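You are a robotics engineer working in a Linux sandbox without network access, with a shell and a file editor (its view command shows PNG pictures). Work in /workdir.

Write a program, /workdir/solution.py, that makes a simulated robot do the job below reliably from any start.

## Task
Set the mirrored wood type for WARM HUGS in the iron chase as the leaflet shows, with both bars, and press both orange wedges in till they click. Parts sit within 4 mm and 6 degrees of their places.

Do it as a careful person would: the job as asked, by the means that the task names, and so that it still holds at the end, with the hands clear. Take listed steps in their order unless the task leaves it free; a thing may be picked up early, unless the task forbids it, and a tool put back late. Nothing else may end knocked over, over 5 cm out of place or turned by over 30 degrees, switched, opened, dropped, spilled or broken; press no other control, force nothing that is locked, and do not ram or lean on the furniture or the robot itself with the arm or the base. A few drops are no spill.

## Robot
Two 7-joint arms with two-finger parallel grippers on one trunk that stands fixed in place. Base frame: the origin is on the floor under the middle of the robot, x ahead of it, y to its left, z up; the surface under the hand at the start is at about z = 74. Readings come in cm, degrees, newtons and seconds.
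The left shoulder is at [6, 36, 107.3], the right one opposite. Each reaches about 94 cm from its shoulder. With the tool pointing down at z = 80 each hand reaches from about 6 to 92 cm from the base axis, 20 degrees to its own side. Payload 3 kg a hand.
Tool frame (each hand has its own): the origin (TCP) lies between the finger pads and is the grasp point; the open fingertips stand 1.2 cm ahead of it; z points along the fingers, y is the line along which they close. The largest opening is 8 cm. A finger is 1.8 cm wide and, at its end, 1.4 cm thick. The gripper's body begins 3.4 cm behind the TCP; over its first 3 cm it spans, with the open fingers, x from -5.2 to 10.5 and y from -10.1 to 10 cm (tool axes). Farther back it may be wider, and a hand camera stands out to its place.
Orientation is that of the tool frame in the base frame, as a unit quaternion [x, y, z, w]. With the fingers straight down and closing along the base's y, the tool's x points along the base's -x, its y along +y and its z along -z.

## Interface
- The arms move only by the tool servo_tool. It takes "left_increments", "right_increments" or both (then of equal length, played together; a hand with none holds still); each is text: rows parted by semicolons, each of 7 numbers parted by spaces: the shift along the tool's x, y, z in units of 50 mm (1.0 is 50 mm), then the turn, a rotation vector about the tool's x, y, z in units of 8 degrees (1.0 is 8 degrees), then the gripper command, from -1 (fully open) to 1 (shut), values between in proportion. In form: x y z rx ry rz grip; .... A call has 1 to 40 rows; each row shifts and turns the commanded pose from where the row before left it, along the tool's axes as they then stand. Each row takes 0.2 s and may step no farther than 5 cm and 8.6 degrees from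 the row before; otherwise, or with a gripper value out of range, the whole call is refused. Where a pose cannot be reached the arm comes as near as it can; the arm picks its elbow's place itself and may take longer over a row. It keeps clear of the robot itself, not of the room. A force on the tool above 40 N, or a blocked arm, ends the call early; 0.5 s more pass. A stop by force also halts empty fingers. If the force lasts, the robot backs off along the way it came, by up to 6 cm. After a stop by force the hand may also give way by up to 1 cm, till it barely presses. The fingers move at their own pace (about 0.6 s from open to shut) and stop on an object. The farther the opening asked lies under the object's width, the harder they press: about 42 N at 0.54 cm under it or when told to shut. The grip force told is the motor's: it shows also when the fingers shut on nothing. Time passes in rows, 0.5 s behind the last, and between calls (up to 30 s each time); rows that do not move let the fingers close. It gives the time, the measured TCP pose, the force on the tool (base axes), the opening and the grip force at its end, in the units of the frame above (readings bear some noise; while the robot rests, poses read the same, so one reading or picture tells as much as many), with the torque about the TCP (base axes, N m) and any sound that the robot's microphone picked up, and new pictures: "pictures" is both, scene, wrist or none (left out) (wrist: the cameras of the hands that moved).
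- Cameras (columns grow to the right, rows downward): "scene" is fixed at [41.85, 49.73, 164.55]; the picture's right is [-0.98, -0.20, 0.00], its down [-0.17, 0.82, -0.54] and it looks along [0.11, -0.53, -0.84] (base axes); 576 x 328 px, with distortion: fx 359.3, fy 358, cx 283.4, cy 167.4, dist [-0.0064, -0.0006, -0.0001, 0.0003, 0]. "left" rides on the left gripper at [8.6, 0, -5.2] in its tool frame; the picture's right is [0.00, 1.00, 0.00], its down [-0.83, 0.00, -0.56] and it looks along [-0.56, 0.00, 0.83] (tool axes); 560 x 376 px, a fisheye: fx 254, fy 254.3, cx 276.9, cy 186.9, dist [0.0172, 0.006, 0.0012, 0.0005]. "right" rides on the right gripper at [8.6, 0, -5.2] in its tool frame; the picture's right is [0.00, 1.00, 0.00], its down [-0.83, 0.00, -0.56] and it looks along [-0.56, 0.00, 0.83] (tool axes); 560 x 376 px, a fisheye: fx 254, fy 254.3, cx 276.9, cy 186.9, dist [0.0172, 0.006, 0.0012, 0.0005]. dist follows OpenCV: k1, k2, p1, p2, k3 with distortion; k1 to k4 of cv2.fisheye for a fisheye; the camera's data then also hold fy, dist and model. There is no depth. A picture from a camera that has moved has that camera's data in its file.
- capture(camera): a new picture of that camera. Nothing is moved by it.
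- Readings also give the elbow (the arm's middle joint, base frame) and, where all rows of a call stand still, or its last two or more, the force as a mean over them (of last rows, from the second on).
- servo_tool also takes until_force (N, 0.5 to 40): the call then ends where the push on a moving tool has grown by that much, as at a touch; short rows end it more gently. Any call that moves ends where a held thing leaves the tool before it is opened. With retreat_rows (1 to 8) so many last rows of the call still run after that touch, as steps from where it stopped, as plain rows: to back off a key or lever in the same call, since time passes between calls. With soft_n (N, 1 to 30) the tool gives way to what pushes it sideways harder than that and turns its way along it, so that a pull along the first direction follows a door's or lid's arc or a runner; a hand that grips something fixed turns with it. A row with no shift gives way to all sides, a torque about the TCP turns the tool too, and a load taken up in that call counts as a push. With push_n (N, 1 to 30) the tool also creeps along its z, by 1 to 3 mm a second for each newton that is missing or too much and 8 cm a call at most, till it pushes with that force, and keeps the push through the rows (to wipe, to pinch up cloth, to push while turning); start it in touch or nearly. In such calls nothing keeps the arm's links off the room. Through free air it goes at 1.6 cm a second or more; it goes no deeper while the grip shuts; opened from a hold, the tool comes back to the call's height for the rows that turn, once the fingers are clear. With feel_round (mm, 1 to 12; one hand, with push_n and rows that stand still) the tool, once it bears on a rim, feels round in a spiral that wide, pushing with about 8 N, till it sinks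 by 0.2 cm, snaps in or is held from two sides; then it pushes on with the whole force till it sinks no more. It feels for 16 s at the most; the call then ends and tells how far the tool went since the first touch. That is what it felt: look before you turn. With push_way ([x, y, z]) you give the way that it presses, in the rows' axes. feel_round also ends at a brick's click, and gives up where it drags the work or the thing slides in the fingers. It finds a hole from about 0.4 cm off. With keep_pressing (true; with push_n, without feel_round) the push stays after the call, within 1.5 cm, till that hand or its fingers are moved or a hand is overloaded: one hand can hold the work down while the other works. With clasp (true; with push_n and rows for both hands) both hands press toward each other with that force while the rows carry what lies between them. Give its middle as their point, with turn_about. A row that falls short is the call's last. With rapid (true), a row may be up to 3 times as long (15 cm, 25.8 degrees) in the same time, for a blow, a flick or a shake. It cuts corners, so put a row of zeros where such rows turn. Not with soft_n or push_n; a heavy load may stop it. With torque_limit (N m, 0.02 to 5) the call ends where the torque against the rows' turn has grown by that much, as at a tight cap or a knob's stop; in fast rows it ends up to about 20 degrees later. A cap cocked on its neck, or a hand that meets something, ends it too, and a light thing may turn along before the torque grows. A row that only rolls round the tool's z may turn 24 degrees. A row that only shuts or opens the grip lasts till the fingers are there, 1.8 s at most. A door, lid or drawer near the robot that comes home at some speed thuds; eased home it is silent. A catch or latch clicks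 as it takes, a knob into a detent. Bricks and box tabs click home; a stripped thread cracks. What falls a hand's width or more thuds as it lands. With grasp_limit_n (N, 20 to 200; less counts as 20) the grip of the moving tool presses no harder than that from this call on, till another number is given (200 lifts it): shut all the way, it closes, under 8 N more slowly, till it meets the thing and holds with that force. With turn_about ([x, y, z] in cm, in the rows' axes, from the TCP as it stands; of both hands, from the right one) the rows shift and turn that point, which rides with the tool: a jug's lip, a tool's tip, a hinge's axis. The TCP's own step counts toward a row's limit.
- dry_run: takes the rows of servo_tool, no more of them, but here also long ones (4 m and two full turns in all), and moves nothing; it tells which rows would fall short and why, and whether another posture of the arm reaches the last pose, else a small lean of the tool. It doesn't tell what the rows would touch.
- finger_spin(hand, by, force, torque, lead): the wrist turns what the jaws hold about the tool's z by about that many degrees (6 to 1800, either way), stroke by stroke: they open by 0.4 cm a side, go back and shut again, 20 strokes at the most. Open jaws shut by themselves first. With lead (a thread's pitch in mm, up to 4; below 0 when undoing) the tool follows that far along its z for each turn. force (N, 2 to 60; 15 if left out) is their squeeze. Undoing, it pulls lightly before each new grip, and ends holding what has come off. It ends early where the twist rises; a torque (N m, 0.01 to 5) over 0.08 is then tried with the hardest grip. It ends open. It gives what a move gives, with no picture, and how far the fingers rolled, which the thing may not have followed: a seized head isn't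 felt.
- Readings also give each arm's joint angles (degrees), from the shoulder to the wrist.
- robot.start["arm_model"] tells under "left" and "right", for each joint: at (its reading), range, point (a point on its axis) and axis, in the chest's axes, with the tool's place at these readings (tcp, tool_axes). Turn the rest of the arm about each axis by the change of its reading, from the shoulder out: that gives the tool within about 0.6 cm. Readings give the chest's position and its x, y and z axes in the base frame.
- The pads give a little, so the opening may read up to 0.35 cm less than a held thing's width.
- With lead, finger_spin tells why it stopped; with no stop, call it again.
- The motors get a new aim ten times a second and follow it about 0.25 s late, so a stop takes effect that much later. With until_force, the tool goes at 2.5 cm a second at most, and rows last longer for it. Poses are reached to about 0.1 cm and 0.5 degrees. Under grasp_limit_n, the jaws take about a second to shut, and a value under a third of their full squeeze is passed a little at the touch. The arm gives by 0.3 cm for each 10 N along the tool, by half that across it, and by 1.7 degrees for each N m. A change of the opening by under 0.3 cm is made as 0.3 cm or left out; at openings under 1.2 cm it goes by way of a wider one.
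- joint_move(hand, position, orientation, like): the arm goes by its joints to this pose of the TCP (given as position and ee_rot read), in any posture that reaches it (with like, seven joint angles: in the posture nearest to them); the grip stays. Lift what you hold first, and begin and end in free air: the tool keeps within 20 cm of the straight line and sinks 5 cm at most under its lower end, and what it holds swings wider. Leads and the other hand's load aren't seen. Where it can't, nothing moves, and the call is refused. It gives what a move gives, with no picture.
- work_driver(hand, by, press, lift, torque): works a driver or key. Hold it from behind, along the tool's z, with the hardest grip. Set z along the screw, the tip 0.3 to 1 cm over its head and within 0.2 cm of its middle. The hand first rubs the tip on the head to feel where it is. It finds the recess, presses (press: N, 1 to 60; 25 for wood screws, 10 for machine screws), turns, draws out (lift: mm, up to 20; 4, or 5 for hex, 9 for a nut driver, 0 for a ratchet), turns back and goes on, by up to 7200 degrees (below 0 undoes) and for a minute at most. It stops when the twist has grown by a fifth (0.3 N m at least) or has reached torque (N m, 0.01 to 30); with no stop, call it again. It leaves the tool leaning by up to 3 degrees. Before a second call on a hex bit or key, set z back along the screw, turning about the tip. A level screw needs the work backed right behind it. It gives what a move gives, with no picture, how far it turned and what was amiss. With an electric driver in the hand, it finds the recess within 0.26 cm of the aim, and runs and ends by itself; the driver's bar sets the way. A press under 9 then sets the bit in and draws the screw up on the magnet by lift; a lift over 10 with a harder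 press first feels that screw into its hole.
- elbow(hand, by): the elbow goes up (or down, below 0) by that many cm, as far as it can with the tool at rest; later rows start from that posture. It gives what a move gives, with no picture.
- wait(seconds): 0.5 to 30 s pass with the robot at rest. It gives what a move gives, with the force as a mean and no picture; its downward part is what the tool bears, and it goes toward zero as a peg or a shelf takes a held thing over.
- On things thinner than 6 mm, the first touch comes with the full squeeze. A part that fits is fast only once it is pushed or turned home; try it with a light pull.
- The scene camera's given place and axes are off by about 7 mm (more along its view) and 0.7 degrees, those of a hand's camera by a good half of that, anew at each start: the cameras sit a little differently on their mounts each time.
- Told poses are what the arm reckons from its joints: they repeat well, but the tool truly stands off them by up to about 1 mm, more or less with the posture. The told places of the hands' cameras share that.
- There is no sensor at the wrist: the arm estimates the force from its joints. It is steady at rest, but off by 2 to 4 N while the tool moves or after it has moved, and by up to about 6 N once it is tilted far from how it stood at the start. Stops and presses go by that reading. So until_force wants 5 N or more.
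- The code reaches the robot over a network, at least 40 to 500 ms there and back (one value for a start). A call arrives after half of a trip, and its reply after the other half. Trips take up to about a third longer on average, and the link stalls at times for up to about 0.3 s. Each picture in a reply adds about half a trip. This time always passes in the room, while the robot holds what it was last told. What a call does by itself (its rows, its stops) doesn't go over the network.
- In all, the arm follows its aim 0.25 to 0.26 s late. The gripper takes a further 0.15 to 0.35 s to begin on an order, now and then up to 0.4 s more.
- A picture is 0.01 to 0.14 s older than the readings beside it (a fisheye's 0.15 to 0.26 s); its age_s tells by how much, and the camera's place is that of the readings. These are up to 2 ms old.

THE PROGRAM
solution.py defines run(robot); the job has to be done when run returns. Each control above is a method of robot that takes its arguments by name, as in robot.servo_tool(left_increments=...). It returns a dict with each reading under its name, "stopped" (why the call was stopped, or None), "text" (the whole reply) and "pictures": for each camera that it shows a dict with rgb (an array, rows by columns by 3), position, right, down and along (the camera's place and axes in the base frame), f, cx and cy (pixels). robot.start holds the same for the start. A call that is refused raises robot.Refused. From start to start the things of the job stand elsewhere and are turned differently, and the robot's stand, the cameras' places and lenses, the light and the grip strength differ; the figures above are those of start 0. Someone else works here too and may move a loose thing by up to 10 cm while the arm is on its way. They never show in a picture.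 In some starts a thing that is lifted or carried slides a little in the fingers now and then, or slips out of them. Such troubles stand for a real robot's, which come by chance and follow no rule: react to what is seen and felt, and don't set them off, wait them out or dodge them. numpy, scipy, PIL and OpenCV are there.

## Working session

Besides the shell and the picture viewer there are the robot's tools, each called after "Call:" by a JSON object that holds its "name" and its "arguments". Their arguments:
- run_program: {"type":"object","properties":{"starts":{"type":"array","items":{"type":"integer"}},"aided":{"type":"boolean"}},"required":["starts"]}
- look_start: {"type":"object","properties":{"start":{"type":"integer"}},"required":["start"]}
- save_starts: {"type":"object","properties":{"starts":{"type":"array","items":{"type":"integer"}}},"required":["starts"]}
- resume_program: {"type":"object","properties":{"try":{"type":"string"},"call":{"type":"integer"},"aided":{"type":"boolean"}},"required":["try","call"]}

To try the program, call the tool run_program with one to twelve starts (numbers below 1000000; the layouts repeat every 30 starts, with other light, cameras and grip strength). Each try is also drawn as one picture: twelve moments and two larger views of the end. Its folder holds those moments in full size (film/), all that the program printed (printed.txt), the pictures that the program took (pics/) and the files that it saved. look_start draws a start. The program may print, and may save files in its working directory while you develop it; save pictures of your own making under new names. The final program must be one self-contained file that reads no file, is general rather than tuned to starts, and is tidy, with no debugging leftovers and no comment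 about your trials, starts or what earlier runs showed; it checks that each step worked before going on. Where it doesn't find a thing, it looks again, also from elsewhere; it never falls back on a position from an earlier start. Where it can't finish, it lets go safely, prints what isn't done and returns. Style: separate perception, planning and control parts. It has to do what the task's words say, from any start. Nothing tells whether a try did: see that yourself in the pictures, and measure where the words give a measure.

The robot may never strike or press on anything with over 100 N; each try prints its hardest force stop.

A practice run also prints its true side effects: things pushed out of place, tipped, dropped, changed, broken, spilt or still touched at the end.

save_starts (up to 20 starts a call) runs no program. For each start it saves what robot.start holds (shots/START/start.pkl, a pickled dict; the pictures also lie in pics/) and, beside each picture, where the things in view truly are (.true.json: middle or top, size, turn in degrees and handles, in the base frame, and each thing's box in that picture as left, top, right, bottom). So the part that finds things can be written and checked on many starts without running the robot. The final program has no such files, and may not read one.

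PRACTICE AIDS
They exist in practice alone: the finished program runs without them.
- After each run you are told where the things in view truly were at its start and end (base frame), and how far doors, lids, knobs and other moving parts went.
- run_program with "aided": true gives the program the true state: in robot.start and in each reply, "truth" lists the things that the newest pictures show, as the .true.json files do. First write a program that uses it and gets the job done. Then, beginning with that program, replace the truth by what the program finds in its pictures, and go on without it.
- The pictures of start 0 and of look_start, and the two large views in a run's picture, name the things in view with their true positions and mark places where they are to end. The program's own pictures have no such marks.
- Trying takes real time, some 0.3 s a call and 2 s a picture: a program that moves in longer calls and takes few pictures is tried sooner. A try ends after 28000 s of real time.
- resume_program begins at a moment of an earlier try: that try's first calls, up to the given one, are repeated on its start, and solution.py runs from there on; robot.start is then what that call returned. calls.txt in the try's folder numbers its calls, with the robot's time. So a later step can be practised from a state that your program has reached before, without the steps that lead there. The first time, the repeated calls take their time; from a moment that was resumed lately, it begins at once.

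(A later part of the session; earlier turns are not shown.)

View /workdir/tmp/a.png

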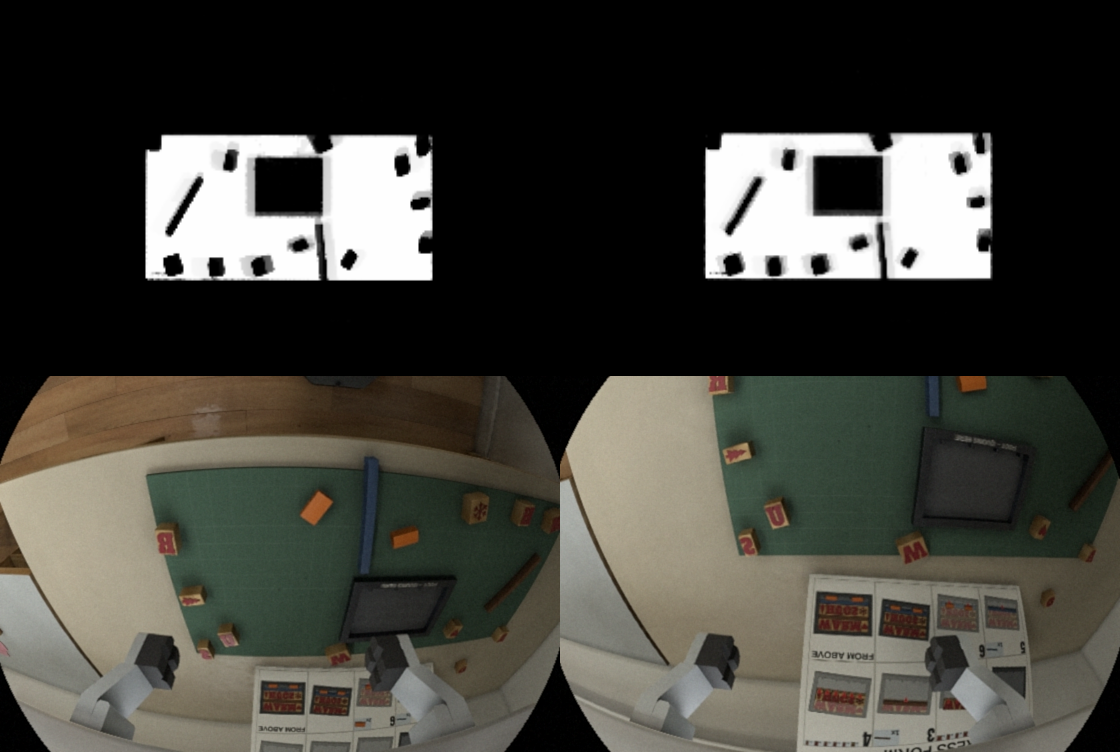

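```bash
cd /workdir && wc -l src/*.py && cat src/00_head.py src/10_geometry.py src/20_kit.py
```

```text
    14 src/00_head.py
   123 src/10_geometry.py
    23 src/20_kit.py
    64 src/21_glyphs.py
   139 src/22_shapes.py
   336 src/30_view.py
    88 src/31_fixtures.py
   249 src/32_parts.py
   169 src/33_bench.py
   375 src/40_plan.py
    65 src/45_debug.py
   118 src/50_control.py
   413 src/60_job.py
  2176 total
"""Sets the wood type for WARM HUGS in the iron chase and locks it with the two wedges.

Lengths are in cm and angles in degrees.  The file has five parts: the geometry of
the kit, perception, planning, control, and the job that ties them together.
"""
import itertools

import cv2
import numpy as np
from numpy.lib.stride_tricks import sliding_window_view
from scipy.optimize import linear_sum_assignment
from scipy.spatial import ConvexHull
from scipy.spatial.transform import Rotation


# =============================================================================
# Geometry
# =============================================================================

X, Y, Z = np.eye(3)


def vec(*values):
    return np.array(values, float)


def unit(v):
    return v / (np.linalg.norm(v, axis=-1, keepdims=True) + 1e-12)


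def turn(axis, angle):
    return Rotation.from_rotvec(np.asarray(axis, float) * np.radians(angle)).as_matrix()


def turn_vector(matrix):
    return Rotation.from_matrix(matrix).as_rotvec(degrees=True)


def angle_between(a, b):
    return float(np.degrees(np.arccos(np.clip(unit(a) @ unit(b), -1, 1))))


def misturn(a, b):
    """The angle between two orientations."""
    return float(np.degrees(np.arccos(np.clip((np.sum(a * b) - 1) / 2, -1, 1))))


def heading(v):
    return float(np.degrees(np.arctan2(v[1], v[0])))


def wrap(angle, period=360):
    return (angle + period / 2) % period - period / 2


def corners(size):
    return np.array(list(itertools.product((-0.5, 0.5), repeat=3))) * size


class Pose:
    """A rigid placement; the columns of R are its axes."""

    def __init__(self, p=(0, 0, 0), R=None):
        self.p = np.array(p, float)
        self.R = np.eye(3) if R is None else np.array(R, float)

    def __matmul__(self, other):
        if isinstance(other, Pose):
            return Pose(self.R @ other.p + self.p, self.R @ other.R)
        return np.asarray(other, float) @ self.R.T + self.p

    def inverse(self):
        return Pose(-self.R.T @ self.p, self.R.T)

    def shifted(self, by):
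        return Pose(self.p + by, self.R)

    def at_height(self, z):
        return Pose((self.p[0], self.p[1], z), self.R)

    def nudged(self, step):
        """Shifted by step[:3] and turned about its origin by step[3:] (radians)."""
        return Pose(self.p + step[:3], Rotation.from_rotvec(step[3:]).as_matrix() @ self.R)


class Box:
    def __init__(self, pose, size):
        self.pose, self.size = pose, np.array(size, float)

    def moved(self, frame):
        return Box(frame @ self.pose, self.size)

    def corners(self):
        return self.pose @ corners(self.size)

    def grown(self, margin):
        return Box(self.pose, self.size + 2 * np.asarray(margin))

    def covers(self, points, margin=0.0):
        """Which of the points lie over or under this box."""
        local = self.pose.inverse() @ points
        return (np.abs(local[..., :2]) < self.size[:2] / 2 + margin).all(-1)

    def blocks(self, eye, points):
        """Which of the points this box hides from the eye."""
        start = (eye - self.pose.p) @ self.pose.R
        way = (points - eye) @ self.pose.R + 1e-9
        a, b = (-self.size / 2 - start) / way, (self.size / 2 - start) / way
        enter, leave = np.minimum(a, b).max(-1), np.maximum(a, b).min(-1)
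        return (enter < leave) & (enter > 0) & (enter < 0.995)


def span(x, y, z):
    """The box between these limits on each axis."""
    limits = np.array([x, y, z], float)
    return Box(Pose(limits.mean(1)), np.ptp(limits, axis=1))


def top_of(box):
    return box.pose.p[2] + box.size[2] / 2


def gap(boxes, others):
    """A lower bound of the distance between two sets of boxes, below zero where they overlap."""
    (here, a, size_a), (there, b, size_b) = (
        [np.array(column) for column in zip(*((box.pose.p, box.pose.R.T, box.size) for box in group))]
        for group in (boxes, others))
    a, b = np.broadcast_arrays(a[:, None], b[None])
    crossed = np.cross(a[:, :, :, None], b[:, :, None]).reshape(*a.shape[:2], 9, 3)
    crossed = np.where(np.linalg.norm(crossed, axis=-1, keepdims=True) > 1e-3, unit(crossed), a[:, :, :1])
    axes = np.concatenate([a, b, crossed], axis=2)
    reach = sum((np.abs(axes @ frame.swapaxes(-1, -2)) * size[..., None, :]).sum(-1)
                for frame, size in ((a, size_a[:, None]), (b, size_b[None]))) / 2
    apart = np.abs((axes * (there[None] - here[:, None])[:, :, None]).sum(-1))
    return float((apart - reach).max(-1).min())


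# =============================================================================
# The kit and the form on the leaflet
#
# A part's x is its width or length, its y points to the head of the form and its z up.
# The chase's origin is the middle of its bed; its x points to the head rail.
# =============================================================================

DEPTH, BODY, RELIEF = 3.6, 2.1, 0.2
BAR = (15.4, 1.2, 1.7)
RAIL, BED, BOARD = 1.2, 0.4, 0.6
TABLE_HEIGHT = 74.0  # roughly, until it has been felt
INNER, OUTER = (5.6, 7.8), (6.9, 9.1)
RIBS = (-6.4, -2.1, 2.1, 6.4)

# The rows from left to right, as the type lies mirrored in the chase, with their widths.
FIRST_ROW = {"heart": 2.2, "M": 3.6, "R": 2.6, "A": 3.0, "W": 4.0}
SECOND_ROW = {"snowflake": 3.2, "S": 2.1, "G": 2.7, "U": 2.5, "H": 2.9, "fir": 2.0}

LEAFLET_SIZE, LEAFLET_LEAN = (42.0, 31.0), 31.0
LEAFLET_PANEL = (8.6, 6.2)
LEAFLET_PANELS = [(14.7, 19.2), (4.7, 19.2), (-5.2, 19.2), (-15.4, 19.2),
                  (14.7, 5.9), (4.7, 5.9), (-5.2, 7.2), (-15.4, 6.5)]
```

```bash
cd /workdir && cat src/22_shapes.py src/30_view.py src/31_fixtures.py
```

```text
def edge_samples(a, b, first, second, step=0.25, margin=0.15):
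    """Rows of point, direction and the two faces' normals along the edge from a to b."""
    a, b = np.asarray(a, float), np.asarray(b, float)
    length = np.linalg.norm(b - a)
    count = max(1, int(round((length - 2 * margin) / step)) + 1)
    along = np.linspace(margin, length - margin, count) if count > 1 else vec(length / 2)
    way = (b - a) / length
    return np.hstack([a + along[:, None] * way, np.tile(np.r_[way, first, second], (count, 1))])


def solid_edges(vertices):
    planes = np.unique(ConvexHull(vertices).equations.round(6) + 0.0, axis=0)
    touching = np.abs(vertices @ planes[:, :3].T + planes[:, 3]) < 1e-4
    rows = []
    for i, j in itertools.combinations(range(len(planes)), 2):
        ends = vertices[touching[:, i] & touching[:, j]]
        if len(ends) == 2:
            rows.append(edge_samples(*ends, planes[i, :3], planes[j, :3]))
    return np.vstack(rows)


def outline_edges(loops, height):
    rows = []
    for index, loop in enumerate(loops):
        after = np.roll(loop, -1, axis=0)
        area = np.sum(loop[:, 0] * after[:, 1] - loop[:, 1] * after[:, 0])
        outward = np.sign(area) * (1 if index == 0 else -1)
        for a, b in zip(loop, after):
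            if np.linalg.norm(b - a) > 0.12:
                side = unit(np.cross(np.r_[b - a, 0], Z)) * outward
                rows.append(edge_samples((*a, height), (*b, height), Z, side, 0.2, 0.08))
    return np.vstack(rows)


class Shape:
    """A convex part: its corners, its edges and, on a block, the raised glyph.

    Its twins are the turns that leave it looking the same, its stances the ways it can lie.
    """

    def __init__(self, kind, colour, vertices, twins, stances, glyph=None):
        self.kind, self.colour, self.vertices = kind, colour, vertices
        self.twins, self.stances = [np.eye(3), *twins], [np.eye(3), *stances]
        self.size = np.ptp(vertices, axis=0)
        self.edges = solid_edges(vertices)
        self.solids = [Box(Pose(), self.size)]
        self.loops = []
        if glyph:
            self.loops = [np.array([pair.split(",") for pair in loop.split()], float) / 100
                          for loop in glyph.split("/")]
            self.outline = outline_edges(self.loops, BODY / 2 + RELIEF)
            limits = zip(self.loops[0].min(0), self.loops[0].max(0))
            self.solids.append(span(*limits, (BODY / 2, BODY / 2 + RELIEF)))

    def solids_at(self, pose):
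        return [box.moved(pose) for box in self.solids]

    def resting(self, place, R, ground):
        """The pose with these axes whose lowest corner touches the ground."""
        return Pose((place[0], place[1], ground - (self.vertices @ R.T)[:, 2].min()), R)

    def levelled(self, R):
        """The orientation nearest to R in which the part lies on a level surface."""
        lying = [turn(Z, heading((R @ twin.T @ stance.T)[:, 0])) @ stance @ twin
                 for stance in self.stances for twin in self.twins]
        return min(lying, key=lambda other: misturn(other, R))

    def twin_near(self, pose, R):
        """The same placement, described with the axes that are nearest to R."""
        return Pose(pose.p, min((pose.R @ twin for twin in self.twins), key=lambda other: misturn(other, R)))


ABOUT_FACE, UPSIDE_DOWN = turn(Z, 180), turn(X, 180)
FALLEN = [turn(X, 90), turn(X, -90), turn(Y, 90), turn(Y, -90), UPSIDE_DOWN]
BLOCKS = {name: Shape("block", "wood", corners((width, DEPTH, BODY)),
                      [ABOUT_FACE] if name in ("H", "snowflake") else [], FALLEN, GLYPHS[name])
          for name, width in {**FIRST_ROW, **SECOND_ROW}.items()}
BARS = {name: Shape("bar", colour, corners(BAR), [ABOUT_FACE, UPSIDE_DOWN, turn(Y, 180)], [turn(X, 90)])
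        for name, colour in (("reglet", "brown"), ("foot stick", "blue"))}
WEDGE_CORNERS = np.array([(x, side * half, z) for x in (-1.8, 1.8) for side in (-1, 1)
                          for half, z in ((0.7, 1.0), (0.7, -0.1), (0.4, -1.0))])
WEDGE = Shape("wedge", "orange", WEDGE_CORNERS, [ABOUT_FACE], [turn(X, 90), turn(X, 72), UPSIDE_DOWN])
WEDGES = ["left wedge", "right wedge"]
SHAPES = {**BLOCKS, **BARS, **dict.fromkeys(WEDGES, WEDGE)}


def lay_out_form():
    """Each part's place in the chase, in the order of the leaflet's steps."""
    places, upright = {}, turn(Z, -90)
    head = INNER[0]
    for row, bar in ((FIRST_ROW, "reglet"), (SECOND_ROW, "foot stick")):
        left = INNER[1]
        for name, width in row.items():
            places[name] = Pose((head - DEPTH / 2, left - width / 2, BODY / 2), upright)
            left -= width
        places[bar] = Pose((head - DEPTH - BAR[1] / 2, 0, BAR[2] / 2), upright)
        head -= DEPTH + BAR[1]
    for name, y in zip(WEDGES, (np.mean(RIBS[2:]), np.mean(RIBS[:2]))):
        places[name] = Pose(((head - INNER[0]) / 2, y, WEDGE.size[2] / 2), upright)
    return places


def chase_model():
    """The solids of the chase and the upper edges of its rails."""
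    (ix, iy), (ox, oy) = INNER, OUTER
    solids = [span((-ox, ox), (-oy, oy), (-BED, 0))]
    solids += [span((-ix, 0.6 - ix), (y - 0.25, y + 0.25), (0, RAIL)) for y in RIBS]
    edges = []
    for s in (-1, 1):
        solids += [span((s * ix, s * ox), (-oy, oy), (0, RAIL)),
                   span((-ox, ox), (s * iy, s * oy), (0, RAIL))]
        for x, y, out in ((ox, oy, s), (ix, iy, -s)):
            edges += [edge_samples((s * x, -y, RAIL), (s * x, y, RAIL), Z, out * X, 0.4),
                      edge_samples((-x, s * y, RAIL), (x, s * y, RAIL), Z, out * Y, 0.4)]
    return solids, np.vstack(edges)


PLACES = lay_out_form()
CHASE_SOLIDS, CHASE_EDGES = chase_model()

HAND_BODY = [span((-2.3, 2.3), (-10.2, 10.2), (-11, -3.4)),
             span((2.3, 9.4), (-2.5, 2.5), (-11, -4.8)),
             span((9.4, 11.2), (-2.5, 2.5), (-11, -6.0)),
             span((-5.3, -2.3), (-5, 5), (-11, -4.5)),
             span((-7, 7), (-7, 7), (-30, -11))]
TIP, FINGER_WIDTH, FINGER_THICKNESS = 1.2, 1.8, 1.4


def finger_solids(opening):
    half = opening / 2
    return [box for s in (-1, 1) for box in (
        span((-FINGER_WIDTH / 2, FINGER_WIDTH / 2), (s * half, s * (half + FINGER_THICKNESS + 0.05)), (-0.6, TIP)),
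        span((-1.2, 1.2), (s * (half + 0.3), s * (half + 2.9)), (-3.4, -0.6)))]


def hand_solids(tool, opening):
    return [box.moved(tool) for box in finger_solids(opening) + HAND_BODY]


# =============================================================================
# Perception
# =============================================================================

# Each paint runs along a line of (log red/green, log blue/green), from glare to deep shade.
PAINTS = {
    "ink": [(0.24, -0.06), (1.2, 0.0)],
    "wood": [(0.17, -0.34), (0.26, -0.58), (0.31, -0.9)],
    "brown": [(0.28, -0.27), (0.43, -0.5)],
    "orange": [(0.53, -0.55), (0.6, -0.8), (0.68, -1.3)],
    "blue": [(-0.1, 0.13), (-0.35, 0.33)],
    "green": [(-0.14, -0.15), (-0.22, -0.22), (-0.3, -0.26)],
    "table": [(0.06, -0.14), (0.12, -0.23)],
    "iron": [(-0.01, 0.02), (0.02, -0.03)],
}
CHROMA = np.arange(-1.6, 1.6, 0.02)
CONTRAST = np.array([[0.33, 0.34, 0.33], [1.2, -1.2, 0], [0.4, 0.4, -0.8]], np.float32)


def paint_tables():
    """For every chromaticity, how likely it is to be each of the paints."""
    grid = np.stack(np.meshgrid(CHROMA, CHROMA, indexing="ij"), -1)
    distance = {}
    for name, line in PAINTS.items():
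        stops = np.vstack([np.linspace(a, b, 25) for a, b in zip(line, line[1:])])
        distance[name] = ((grid[:, :, None] - stops) ** 2).sum(-1).min(-1)
    nearest = np.min(list(distance.values()), axis=0)
    odds = {name: np.exp((nearest - d) / (2 * 0.05 ** 2)) for name, d in distance.items()}
    total = sum(odds.values())
    return {name: (value / total).astype(np.float32) for name, value in odds.items()}


PAINT_TABLES = paint_tables()


class Camera:
    """What has been learnt about a hand's camera: how it sits and its colour cast."""

    def __init__(self):
        self.mount = Pose()
        self.cast = np.zeros(2)


class View:
    """One picture of a hand's fisheye camera, with the hand and its load as they stood."""

    def __init__(self, picture, camera, tool, hand, load=()):
        self.lens, self.camera, self.tool, self.hand, self.load = picture, camera, tool, hand, list(load)
        left, _, right = np.linalg.svd(np.array([picture[k] for k in ("right", "down", "along")]).T)
        self.told = Pose(picture["position"], left @ right)
        raw = picture["rgb"].astype(np.float32)
        self.rgb = cv2.GaussianBlur(raw, (0, 0), 0.6)
        soft = np.log(cv2.GaussianBlur(raw, (0, 0), 1.0) + 4)
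        chroma = soft[..., [0, 2]] - soft[..., [1]]
        green = (chroma[..., 0] < -0.12) & (chroma[..., 1] < -0.05) & (raw[..., 1] > 25)
        if green.sum() > 8000:
            camera.cast = np.median(chroma[green], axis=0) - PAINTS["green"][1]
        cells = (chroma - camera.cast - CHROMA[0]) / (CHROMA[1] - CHROMA[0])
        self.cells = tuple(np.moveaxis(np.clip(np.rint(cells), 0, len(CHROMA) - 1), -1, 0).astype(int))
        red, blue = np.moveaxis(self.rgb[..., [0, 2]] * np.exp(-camera.cast), -1, 0)
        redness = (red + blue - 2 * self.rgb[..., 1]) / (self.rgb.mean(-1) + 30)
        self.ink = np.clip(redness + 0.06, 0, None).astype(np.float32)
        self.painted = {}

    @property
    def pose(self):
        return self.told @ self.camera.mount

    def paint(self, *names):
        """How much each pixel looks like one of these paints."""
        if names not in self.painted:
            self.painted[names] = sum(PAINT_TABLES[name] for name in names)[self.cells]
        return self.painted[names]

    def project(self, points):
        local, k = self.pose.inverse() @ points, self.lens["dist"]
        radius = np.hypot(local[..., 0], local[..., 1]) + 1e-12
        t = np.arctan2(radius, local[..., 2])
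        t2 = t * t
        scale = t * (1 + t2 * (k[0] + t2 * (k[1] + t2 * (k[2] + t2 * k[3])))) / radius
        return (local[..., :2] * scale[..., None] * (self.lens["f"], self.lens["fy"])
                + (self.lens["cx"], self.lens["cy"]))

    def shows(self, points, solids=()):
        """Which points are in the picture and hidden neither by the hand nor by the solids."""
        pixels, (rows, columns) = self.project(points), self.ink.shape
        seen = np.linalg.norm(pixels - (self.lens["cx"], self.lens["cy"]), axis=-1) < columns / 2 - 12
        seen &= (pixels[..., 1] > 4) & (pixels[..., 1] < rows - 5)
        eye = self.pose.p
        for box in (*self.hand, *solids):
            seen[seen] = ~box.blocks(eye, points[seen])
        return seen

    def toward(self, point, z):
        """The place at this height that the picture shows where it shows the point."""
        eye = self.pose.p
        return eye + (point - eye) * (z - eye[2]) / (point[2] - eye[2])

    def detail(self, points):
        """Pixels per cm on a level surface at these points."""
        way = self.pose.p - points
        distance = np.linalg.norm(way, axis=-1)
        return self.lens["f"] / distance * np.sqrt(np.abs(way[..., 2]) / distance)


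def read(image, pixels):
    """The image's values at an array of pixel positions."""
    flat = pixels.reshape(len(pixels), -1, 2).astype(np.float32)
    values = cv2.remap(image, flat, None, cv2.INTER_LINEAR)
    return values.reshape(pixels.shape[:-1] + image.shape[2:])


def grid_on(plane, half, scale):
    """Points on a pose's x-y plane, this many to the cm, indexed by x and then y."""
    ticks = [np.arange(-int(h * scale), int(h * scale) + 1) / scale for h in np.broadcast_to(half, 2)]
    x, y = np.meshgrid(*ticks, indexing="ij")
    return plane @ np.stack([x, y, np.zeros_like(x)], -1)


class Chart:
    """A picture redrawn on a plane, without the hand and what lies before or behind the solids."""

    def __init__(self, view, plane, half, scale, solids=()):
        self.scale = scale
        self.points = grid_on(plane, half, scale)
        self.pixels = view.project(self.points)
        coarse = view.shows(self.points[::2, ::2])
        beyond = 2 * self.points[::2, ::2] - view.pose.p
        for box in solids:
            coarse[coarse] = ~box.blocks(view.pose.p, beyond[coarse])
        self.open = coarse.repeat(2, 0).repeat(2, 1)[:len(self.points), :self.points.shape[1]]

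    def __call__(self, image):
        return read(image, self.pixels) * self.open


def disc(diameter):
    return cv2.getStructuringElement(cv2.MORPH_ELLIPSE, (int(diameter) | 1,) * 2)


def patches(mask, opening):
    """The connected parts of a mask once thinner things are removed, largest first."""
    mask = cv2.morphologyEx(mask.astype(np.uint8), cv2.MORPH_OPEN, disc(opening))
    count, labels, stats, _ = cv2.connectedComponentsWithStats(mask)
    order = sorted(range(1, count), key=lambda i: -stats[i, cv2.CC_STAT_AREA])
    return [labels == i for i in order[:25]]


def rectangle_round(points):
    """The smallest level rectangle round the points, with its y along the longer side."""
    middle, sides, angle = cv2.minAreaRect(points[:, :2].astype(np.float32))
    angle = wrap(angle + (90 if sides[0] > sides[1] else 0), 180)
    return Pose((*middle, points[0, 2]), turn(Z, angle)), sorted(sides)


def correlation(a, b, weight):
    """The weighted correlation of two arrays over their last axis."""
    total = weight.sum(-1, keepdims=True) + 1e-9
    a, b = (v - (v * weight).sum(-1, keepdims=True) / total for v in (a, b))
    return (a * b * weight).sum(-1) / np.sqrt((a * a * weight).sum(-1) * (b * b * weight).sum(-1) + 1e-9)


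# --- Fitting a model's edges to a picture ------------------------------------

class Evidence:
    """Edge points found in a picture, each a measure of the model's shift across it."""

    def __init__(self, points, slopes, offsets, weights):
        self.points, self.slopes, self.offsets, self.weights = points, slopes, offsets, weights

    def rows(self, centre):
        """How a shift and a turn about the centre move each edge, in pixels."""
        return np.hstack([self.slopes, np.cross(self.points - centre, self.slopes)])

    def support(self):
        """The share of the visible edges that lie where the model has them."""
        return float((self.weights * np.exp(-0.5 * (self.offsets / 1.2) ** 2)).sum()
                     / max(len(self.weights), 15))


def find_edges(view, pose, edges, reach, solids, kind, paints=None):
    """Searches across the visible edges of a "solid", of its "rim" only, or round a "face".

    Without paints the face is one of ink.
    """
    points = pose @ edges[:, :3]
    way, first, second = (edges[:, i:i + 3] @ pose.R.T for i in (3, 6, 9))
    ray = unit(view.pose.p - points)
    facing = np.stack([(ray * first).sum(1), (ray * second).sum(1)])
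    rim = (facing.max(0) > 0) & (facing.min(0) <= 0)
    seen = {"solid": rim | (facing.min(0) > 0.15), "rim": rim, "face": facing[0] > 0.2}[kind] & view.shows(points, solids)
    if not seen.any():
        return Evidence(points[:0], points[:0], np.zeros(0), np.zeros(0))
    outward = (second if kind == "face" else first + second)[seen]
    points, way, rim = points[seen], way[seen], rim[seen]
    moved = view.project(points + np.vstack([np.zeros(3), np.eye(3) * 1e-3])[:, None])
    pixels, slope = moved[0], np.moveaxis(moved[1:] - moved[0], 0, -1) / 1e-3
    along = unit(np.einsum("nij,nj->ni", slope, way))
    across = along[:, ::-1] * (1, -1)
    across *= np.sign(np.einsum("ni,nij,nj->n", across, slope, outward) + 1e-9)[:, None]

    steps = np.arange(-reach - 3, reach + 3.1, 0.5)
    strip = (pixels[:, None, None] + steps[:, None, None] * across[:, None, None]
             + vec(-1.5, 0, 1.5)[:, None] * along[:, None, None])
    if paints:
        colour, member = read(view.rgb, strip).mean(2), read(view.paint(*paints), strip).mean(2)
        change = np.linalg.norm((colour[:, 7:-3] - colour[:, 3:-7]) @ CONTRAST.T, axis=2)
        strength = change / (colour.mean((1, 2))[:, None] + 20)
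        inside, outside = member[:, :-10], member[:, 10:]
        bounded = np.where(rim[:, None], np.clip(inside - outside, 0, 1), inside * outside)
        trust = 0.1 + 0.9 * (inside if kind == "face" else bounded)
    else:
        ink = read(view.ink, strip).mean(2)
        strength, trust = np.clip(ink[:, 3:-7] - ink[:, 7:-3], 0, None) * 1.5, np.ones((len(ink), 1))
    steps, every = steps[5:-5], np.arange(len(points))
    merit = np.sqrt(strength) * trust * np.exp(-0.5 * (steps / (0.6 * reach)) ** 2)
    peak = (strength[:, 1:-1] >= strength[:, :-2]) & (strength[:, 1:-1] > strength[:, 2:])
    best = (merit[:, 1:-1] * peak).argmax(1) + 1
    before, at, after = (strength[every, best + i] for i in (-1, 0, 1))
    offsets = steps[best] + np.clip(0.25 * (before - after) / (before - 2 * at + after - 1e-9), -0.25, 0.25)
    weights = np.clip(at / 0.12, 0, 1) * np.broadcast_to(trust, strength.shape)[every, best] * peak.any(1)
    return Evidence(points, np.einsum("ni,nij->nj", across, slope), offsets, weights)


def solve(rows, offsets, weights, reach, stiffness, slack):
    """The robust least-squares step, held by a prior that would like it to be slack."""
    step = np.zeros(rows.shape[1])
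    for scale in (1.0, 0.5, 0.3, 0.3):
        robust = weights / (1 + ((offsets - rows @ step) / (scale * reach)) ** 2) ** 2
        step = np.linalg.solve((rows.T * robust) @ rows + stiffness,
                               (rows.T * robust) @ offsets + stiffness @ slack)
    return step


class Prior:
    """Where a thing is expected, and how surely along and about the given axes."""

    def __init__(self, pose, shift, tilt, axes=np.eye(3)):
        self.pose = pose
        frame = np.kron(np.eye(2), axes)
        self.stiffness = frame @ np.diag(np.r_[shift, np.radians(tilt)] ** -2.0) @ frame.T

    def slack(self, pose):
        return np.r_[self.pose.p - pose.p, np.radians(turn_vector(self.pose.R @ pose.R.T))]


def fit(gather, prior, reaches, start=None):
    """Moves a model until its edges lie on the picture's; gives its pose and support."""
    pose = start or prior.pose
    for reach in reaches:
        found = gather(pose, reach)
        rows = np.vstack([e.rows(pose.p) for e in found])
        offsets, weights = (np.concatenate([getattr(e, k) for e in found]) for k in ("offsets", "weights"))
        pose = pose.nudged(solve(rows, offsets, weights, reach, prior.stiffness, prior.slack(pose)))
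    return pose, float(np.mean([e.support() for e in gather(pose, 2)]))


PART_PAINTS = {"wood": ("wood", "brown", "ink"), "brown": ("brown", "orange", "wood", "ink"),
               "orange": ("orange", "brown", "ink"), "blue": ("blue",)}
CHASE_PAINTS = ("iron", "table")
CHASE_RIM = solid_edges(corners((2 * OUTER[0], 2 * OUTER[1], RAIL + BED)) + (RAIL - BED) / 2 * Z)[::2]


def lengthwise(view, shape, pose, solids):
    """The shift along a bar that brings its ends onto those of the stripe of paint."""
    eye = pose.inverse() @ view.pose.p
    axis = 1 + np.abs(eye[1:]).argmax()
    face = np.eye(3)[axis] * np.sign(eye[axis]) * shape.size[axis] / 2
    rays = shape.vertices - eye
    shadow = eye[0] + rays[:, 0] * (face[axis] - eye[axis]) / rays[:, axis]
    ticks, shifts = np.arange(-160, 161) / 10, np.arange(-40, 41) / 10
    points = pose @ (face + np.outer(ticks, X))
    painted = read(view.paint(shape.colour, "ink"), view.project(points)[None])[0]
    beyond = np.abs(ticks - shifts[:, None] - (shadow.max() + shadow.min()) / 2) - np.ptp(shadow) / 2
    scores = (-np.sign(beyond) * (beyond < 2)) @ ((painted - 0.5) * view.shows(points, solids))
    return pose.R[:, 0] * shifts[(scores - 2 * np.abs(shifts)).argmax()]


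def fit_part(view, shape, prior, solids, reaches=(8, 5, 3, 2, 2), start=None):
    def gather(pose, reach):
        relief = shape.solids_at(pose)[1:]
        found = [find_edges(view, pose, shape.edges, reach, solids + relief, "solid", PART_PAINTS[shape.colour])]
        if shape.loops and pose.R[:, 2] @ unit(view.pose.p - pose.p) > 0.3:
            found.append(find_edges(view, pose, shape.outline, reach, solids, "face"))
        return found
    return fit(gather, prior, reaches, start)


def fit_resting(view, shape, guess, shift, tilt, solids):
    """A bar's long edges say nothing of where its ends are, so these are looked for apart."""
    pose, support = fit_part(view, shape, Prior(guess, shift, tilt), solids)
    if shape.kind != "bar":
        return pose, support
    centred = pose.shifted(lengthwise(view, shape, pose, solids))
    return fit_part(view, shape, Prior(centred, shift, tilt), solids, (4, 3, 2))


def chase_edges(view, chase, reach, solids):
    """Far from the fit only the chase's rim against the board is unmistakable."""
    if reach > 4:
        return find_edges(view, chase, CHASE_RIM, reach, solids, "rim", CHASE_PAINTS)
    return find_edges(view, chase, CHASE_EDGES, reach, solids, "face", CHASE_PAINTS)


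def fit_chase(view, chase, solids):
    """The best of the fits from where the chase was and from round about; a shadow can mislead one."""
    prior = Prior(chase, (0.5, 0.5, 0.03), (0.1, 0.1, 3))

    def fitted(shift, reaches):
        return fit(lambda pose, reach: [chase_edges(view, pose, reach, solids)], prior, reaches, chase.shifted(shift))

    fine = (4, 3, 2, 2)
    stayed = fitted(0, fine)
    shifts = [way * step for way in (X, Y) for step in (-0.5, -0.25, 0.25, 0.5)]
    moved = max([fitted(0, (16, 10, 6, *fine))] + [fitted(shift, fine) for shift in shifts], key=lambda f: f[1])
    return moved if moved[1] > stayed[1] + 0.04 else stayed


def calibrate(views, chase, height_doubt):
    """Fits a camera's mount together with the chase that its views show."""
    camera = views[0].camera
    prior = Prior(chase, (2, 2, height_doubt), (0.02, 0.02, 10))
    mount_prior = Prior(Pose(), (0.3, 0.3, 0.3), (0.35, 0.35, 0.35))
    stiffness = np.zeros((12, 12))
    stiffness[:6, :6], stiffness[6:, 6:] = prior.stiffness, mount_prior.stiffness
    for reach in (24, 16, 10, 6, 4, 3, 2, 2):
        found = [chase_edges(view, chase, reach, []) for view in views]
        rows = np.vstack([np.hstack([e.rows(chase.p), -e.rows(view.pose.p) @ np.kron(np.eye(2), view.told.R)])
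                          for e, view in zip(found, views)])
        offsets, weights = (np.concatenate([getattr(e, k) for e in found]) for k in ("offsets", "weights"))
        slack = np.r_[prior.slack(chase), mount_prior.slack(camera.mount)]
        step = solve(rows, offsets, weights * 0.2, reach, stiffness, slack)
        chase, camera.mount = chase.nudged(step[:6]), camera.mount.nudged(step[6:])
    return chase, float(np.mean([e.support() for e in found]))


# --- The board, the chase and the leaflet ------------------------------------

def mosaic(views, height, paints):
    """How much the table's places look like these paints, taken from all the views."""
    total, weight = 0, 1e-6
    for view in views:
        chart = Chart(view, Pose((60, 0, height)), (45, 70), 2)
        share = view.detail(chart.points) ** 4 * chart.open
        total, weight = total + share * chart(view.paint(*paints)), weight + share
    return chart, total / weight


def find_board(views, height):
    chart, green = mosaic(views, height, ["green"])
    found = patches(green > 0.5, 5)
    if not found or found[0].sum() < 600 * chart.scale ** 2:
        return None
    pose, sides = rectangle_round(chart.points[found[0]])
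    return Box(pose.shifted(-BOARD / 2 * Z), (sides[0] + 0.5, sides[1] + 0.5, BOARD))


def find_table(views, board):
    """The table round the board, as far as its front edge; the floor beyond is wooden."""
    foot = board.pose.shifted(-BOARD / 2 * Z)
    chart, floor = mosaic(views, foot.p[2], ("brown", "wood", "orange"))
    x, y, _ = np.moveaxis(foot.inverse() @ chart.points, -1, 0)
    front = -board.size[0] / 2
    beside = np.abs(y) < board.size[1] / 2 - 5
    while front > -board.size[0] / 2 - 8 and floor[beside & (np.abs(x - front + 0.5) < 0.3)].mean() < 0.5:
        front -= 0.25
    side = board.size[1] / 2 + 15
    return span((front - 0.25, board.size[0] / 2 + 18), (-side, side), (-10, 0)).moved(foot)


def rectangle_filter(half, yaw, scale, width):
    """A kernel that is one on a turned rectangle."""
    points = grid_on(Pose(R=turn(Z, -yaw)), width, scale)[..., :2]
    return np.clip((half - np.abs(points)) * scale + 0.5, 0, 1).prod(-1).astype(np.float32)


def find_chase(views, board):
    """The grey frame with the green board round it; its foot is the side towards the robot."""
    top = board.pose.p[2] + BOARD / 2
    chart, grey = mosaic(views, top + 1.2, ["iron"])
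    green = mosaic(views, top + 1.2, ["green"])[1]
    best = (0.9, None)
    for yaw in range(-40, 41, 4):
        inner, outer, near, far = (rectangle_filter(half, yaw, chart.scale, 14) for half in (
            vec(*INNER), vec(*OUTER), vec(*OUTER) + 0.5, vec(*OUTER) + 2))
        score = sum(cv2.filter2D(image.astype(np.float32), -1, ring / ring.sum())
                    for image, ring in ((grey - green, outer - inner), (green - grey, far - near)))
        if score.max() > best[0]:
            place = chart.points.reshape(-1, 3)[score.argmax()]
            best = (score.max(), Pose(place, turn(Z, yaw)).at_height(top + BED))
    return best[1]


def find_leaflet(views, board):
    """Matches the leaflet's dark panels on planes that lean behind the board."""
    width, height = LEAFLET_SIZE
    pattern = grid_on(Pose((13, 0, 0)), (12, width / 2 - 1), 1.5)
    dark = sum((np.abs(pattern[..., :2] - (up, left)) < np.array(LEAFLET_PANEL[::-1]) / 2).all(-1)
               for left, up in LEAFLET_PANELS).astype(np.float32)
    dark = cv2.GaussianBlur(dark, (0, 0), 0.7)
    shade = [-np.log(cv2.GaussianBlur(view.rgb.mean(-1), (0, 0), 2) + 20) for view in views]
    foot = board.pose.shifted(-BOARD / 2 * Z)

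    def match(back, yaw):
        sheet = foot @ Pose((back, 0, 0), turn(Z, yaw) @ turn(Y, LEAFLET_LEAN - 90))
        score = weight = 0
        for view, image in zip(views, shade):
            chart = Chart(view, sheet @ Pose((13, 0, 0)), (12, width / 2 + 17), 1.5)
            values, seen = (np.moveaxis(sliding_window_view(a, dark.shape[1], axis=1), 1, 0).reshape(-1, dark.size)
                            for a in (chart(image), chart.open))
            score, weight = score + correlation(values, dark.ravel(), seen) * seen.sum(1), weight + seen.sum(1)
        score = score / np.maximum(weight, dark.size / 2)
        side = (score.argmax() - (len(score) - 1) / 2) / 1.5
        return score.max(), back, yaw, sheet @ Pose((0, side, 0))

    def best(backs, yaws):
        return max((match(back, yaw) for back in backs for yaw in yaws), key=lambda m: m[0])

    _, back, yaw, _ = best(board.size[0] / 2 + np.arange(0, 15, 1.5), (-12, -6, 0, 6, 12))
    score, _, _, sheet = best(back + np.arange(-1.2, 1.3, 0.4), yaw + np.arange(-4.5, 5, 1.5))
    thickness = 10
    return Box(sheet @ Pose((height / 2, 0, -thickness / 2)), (height, width, thickness)) if score > 0.4 else None
```

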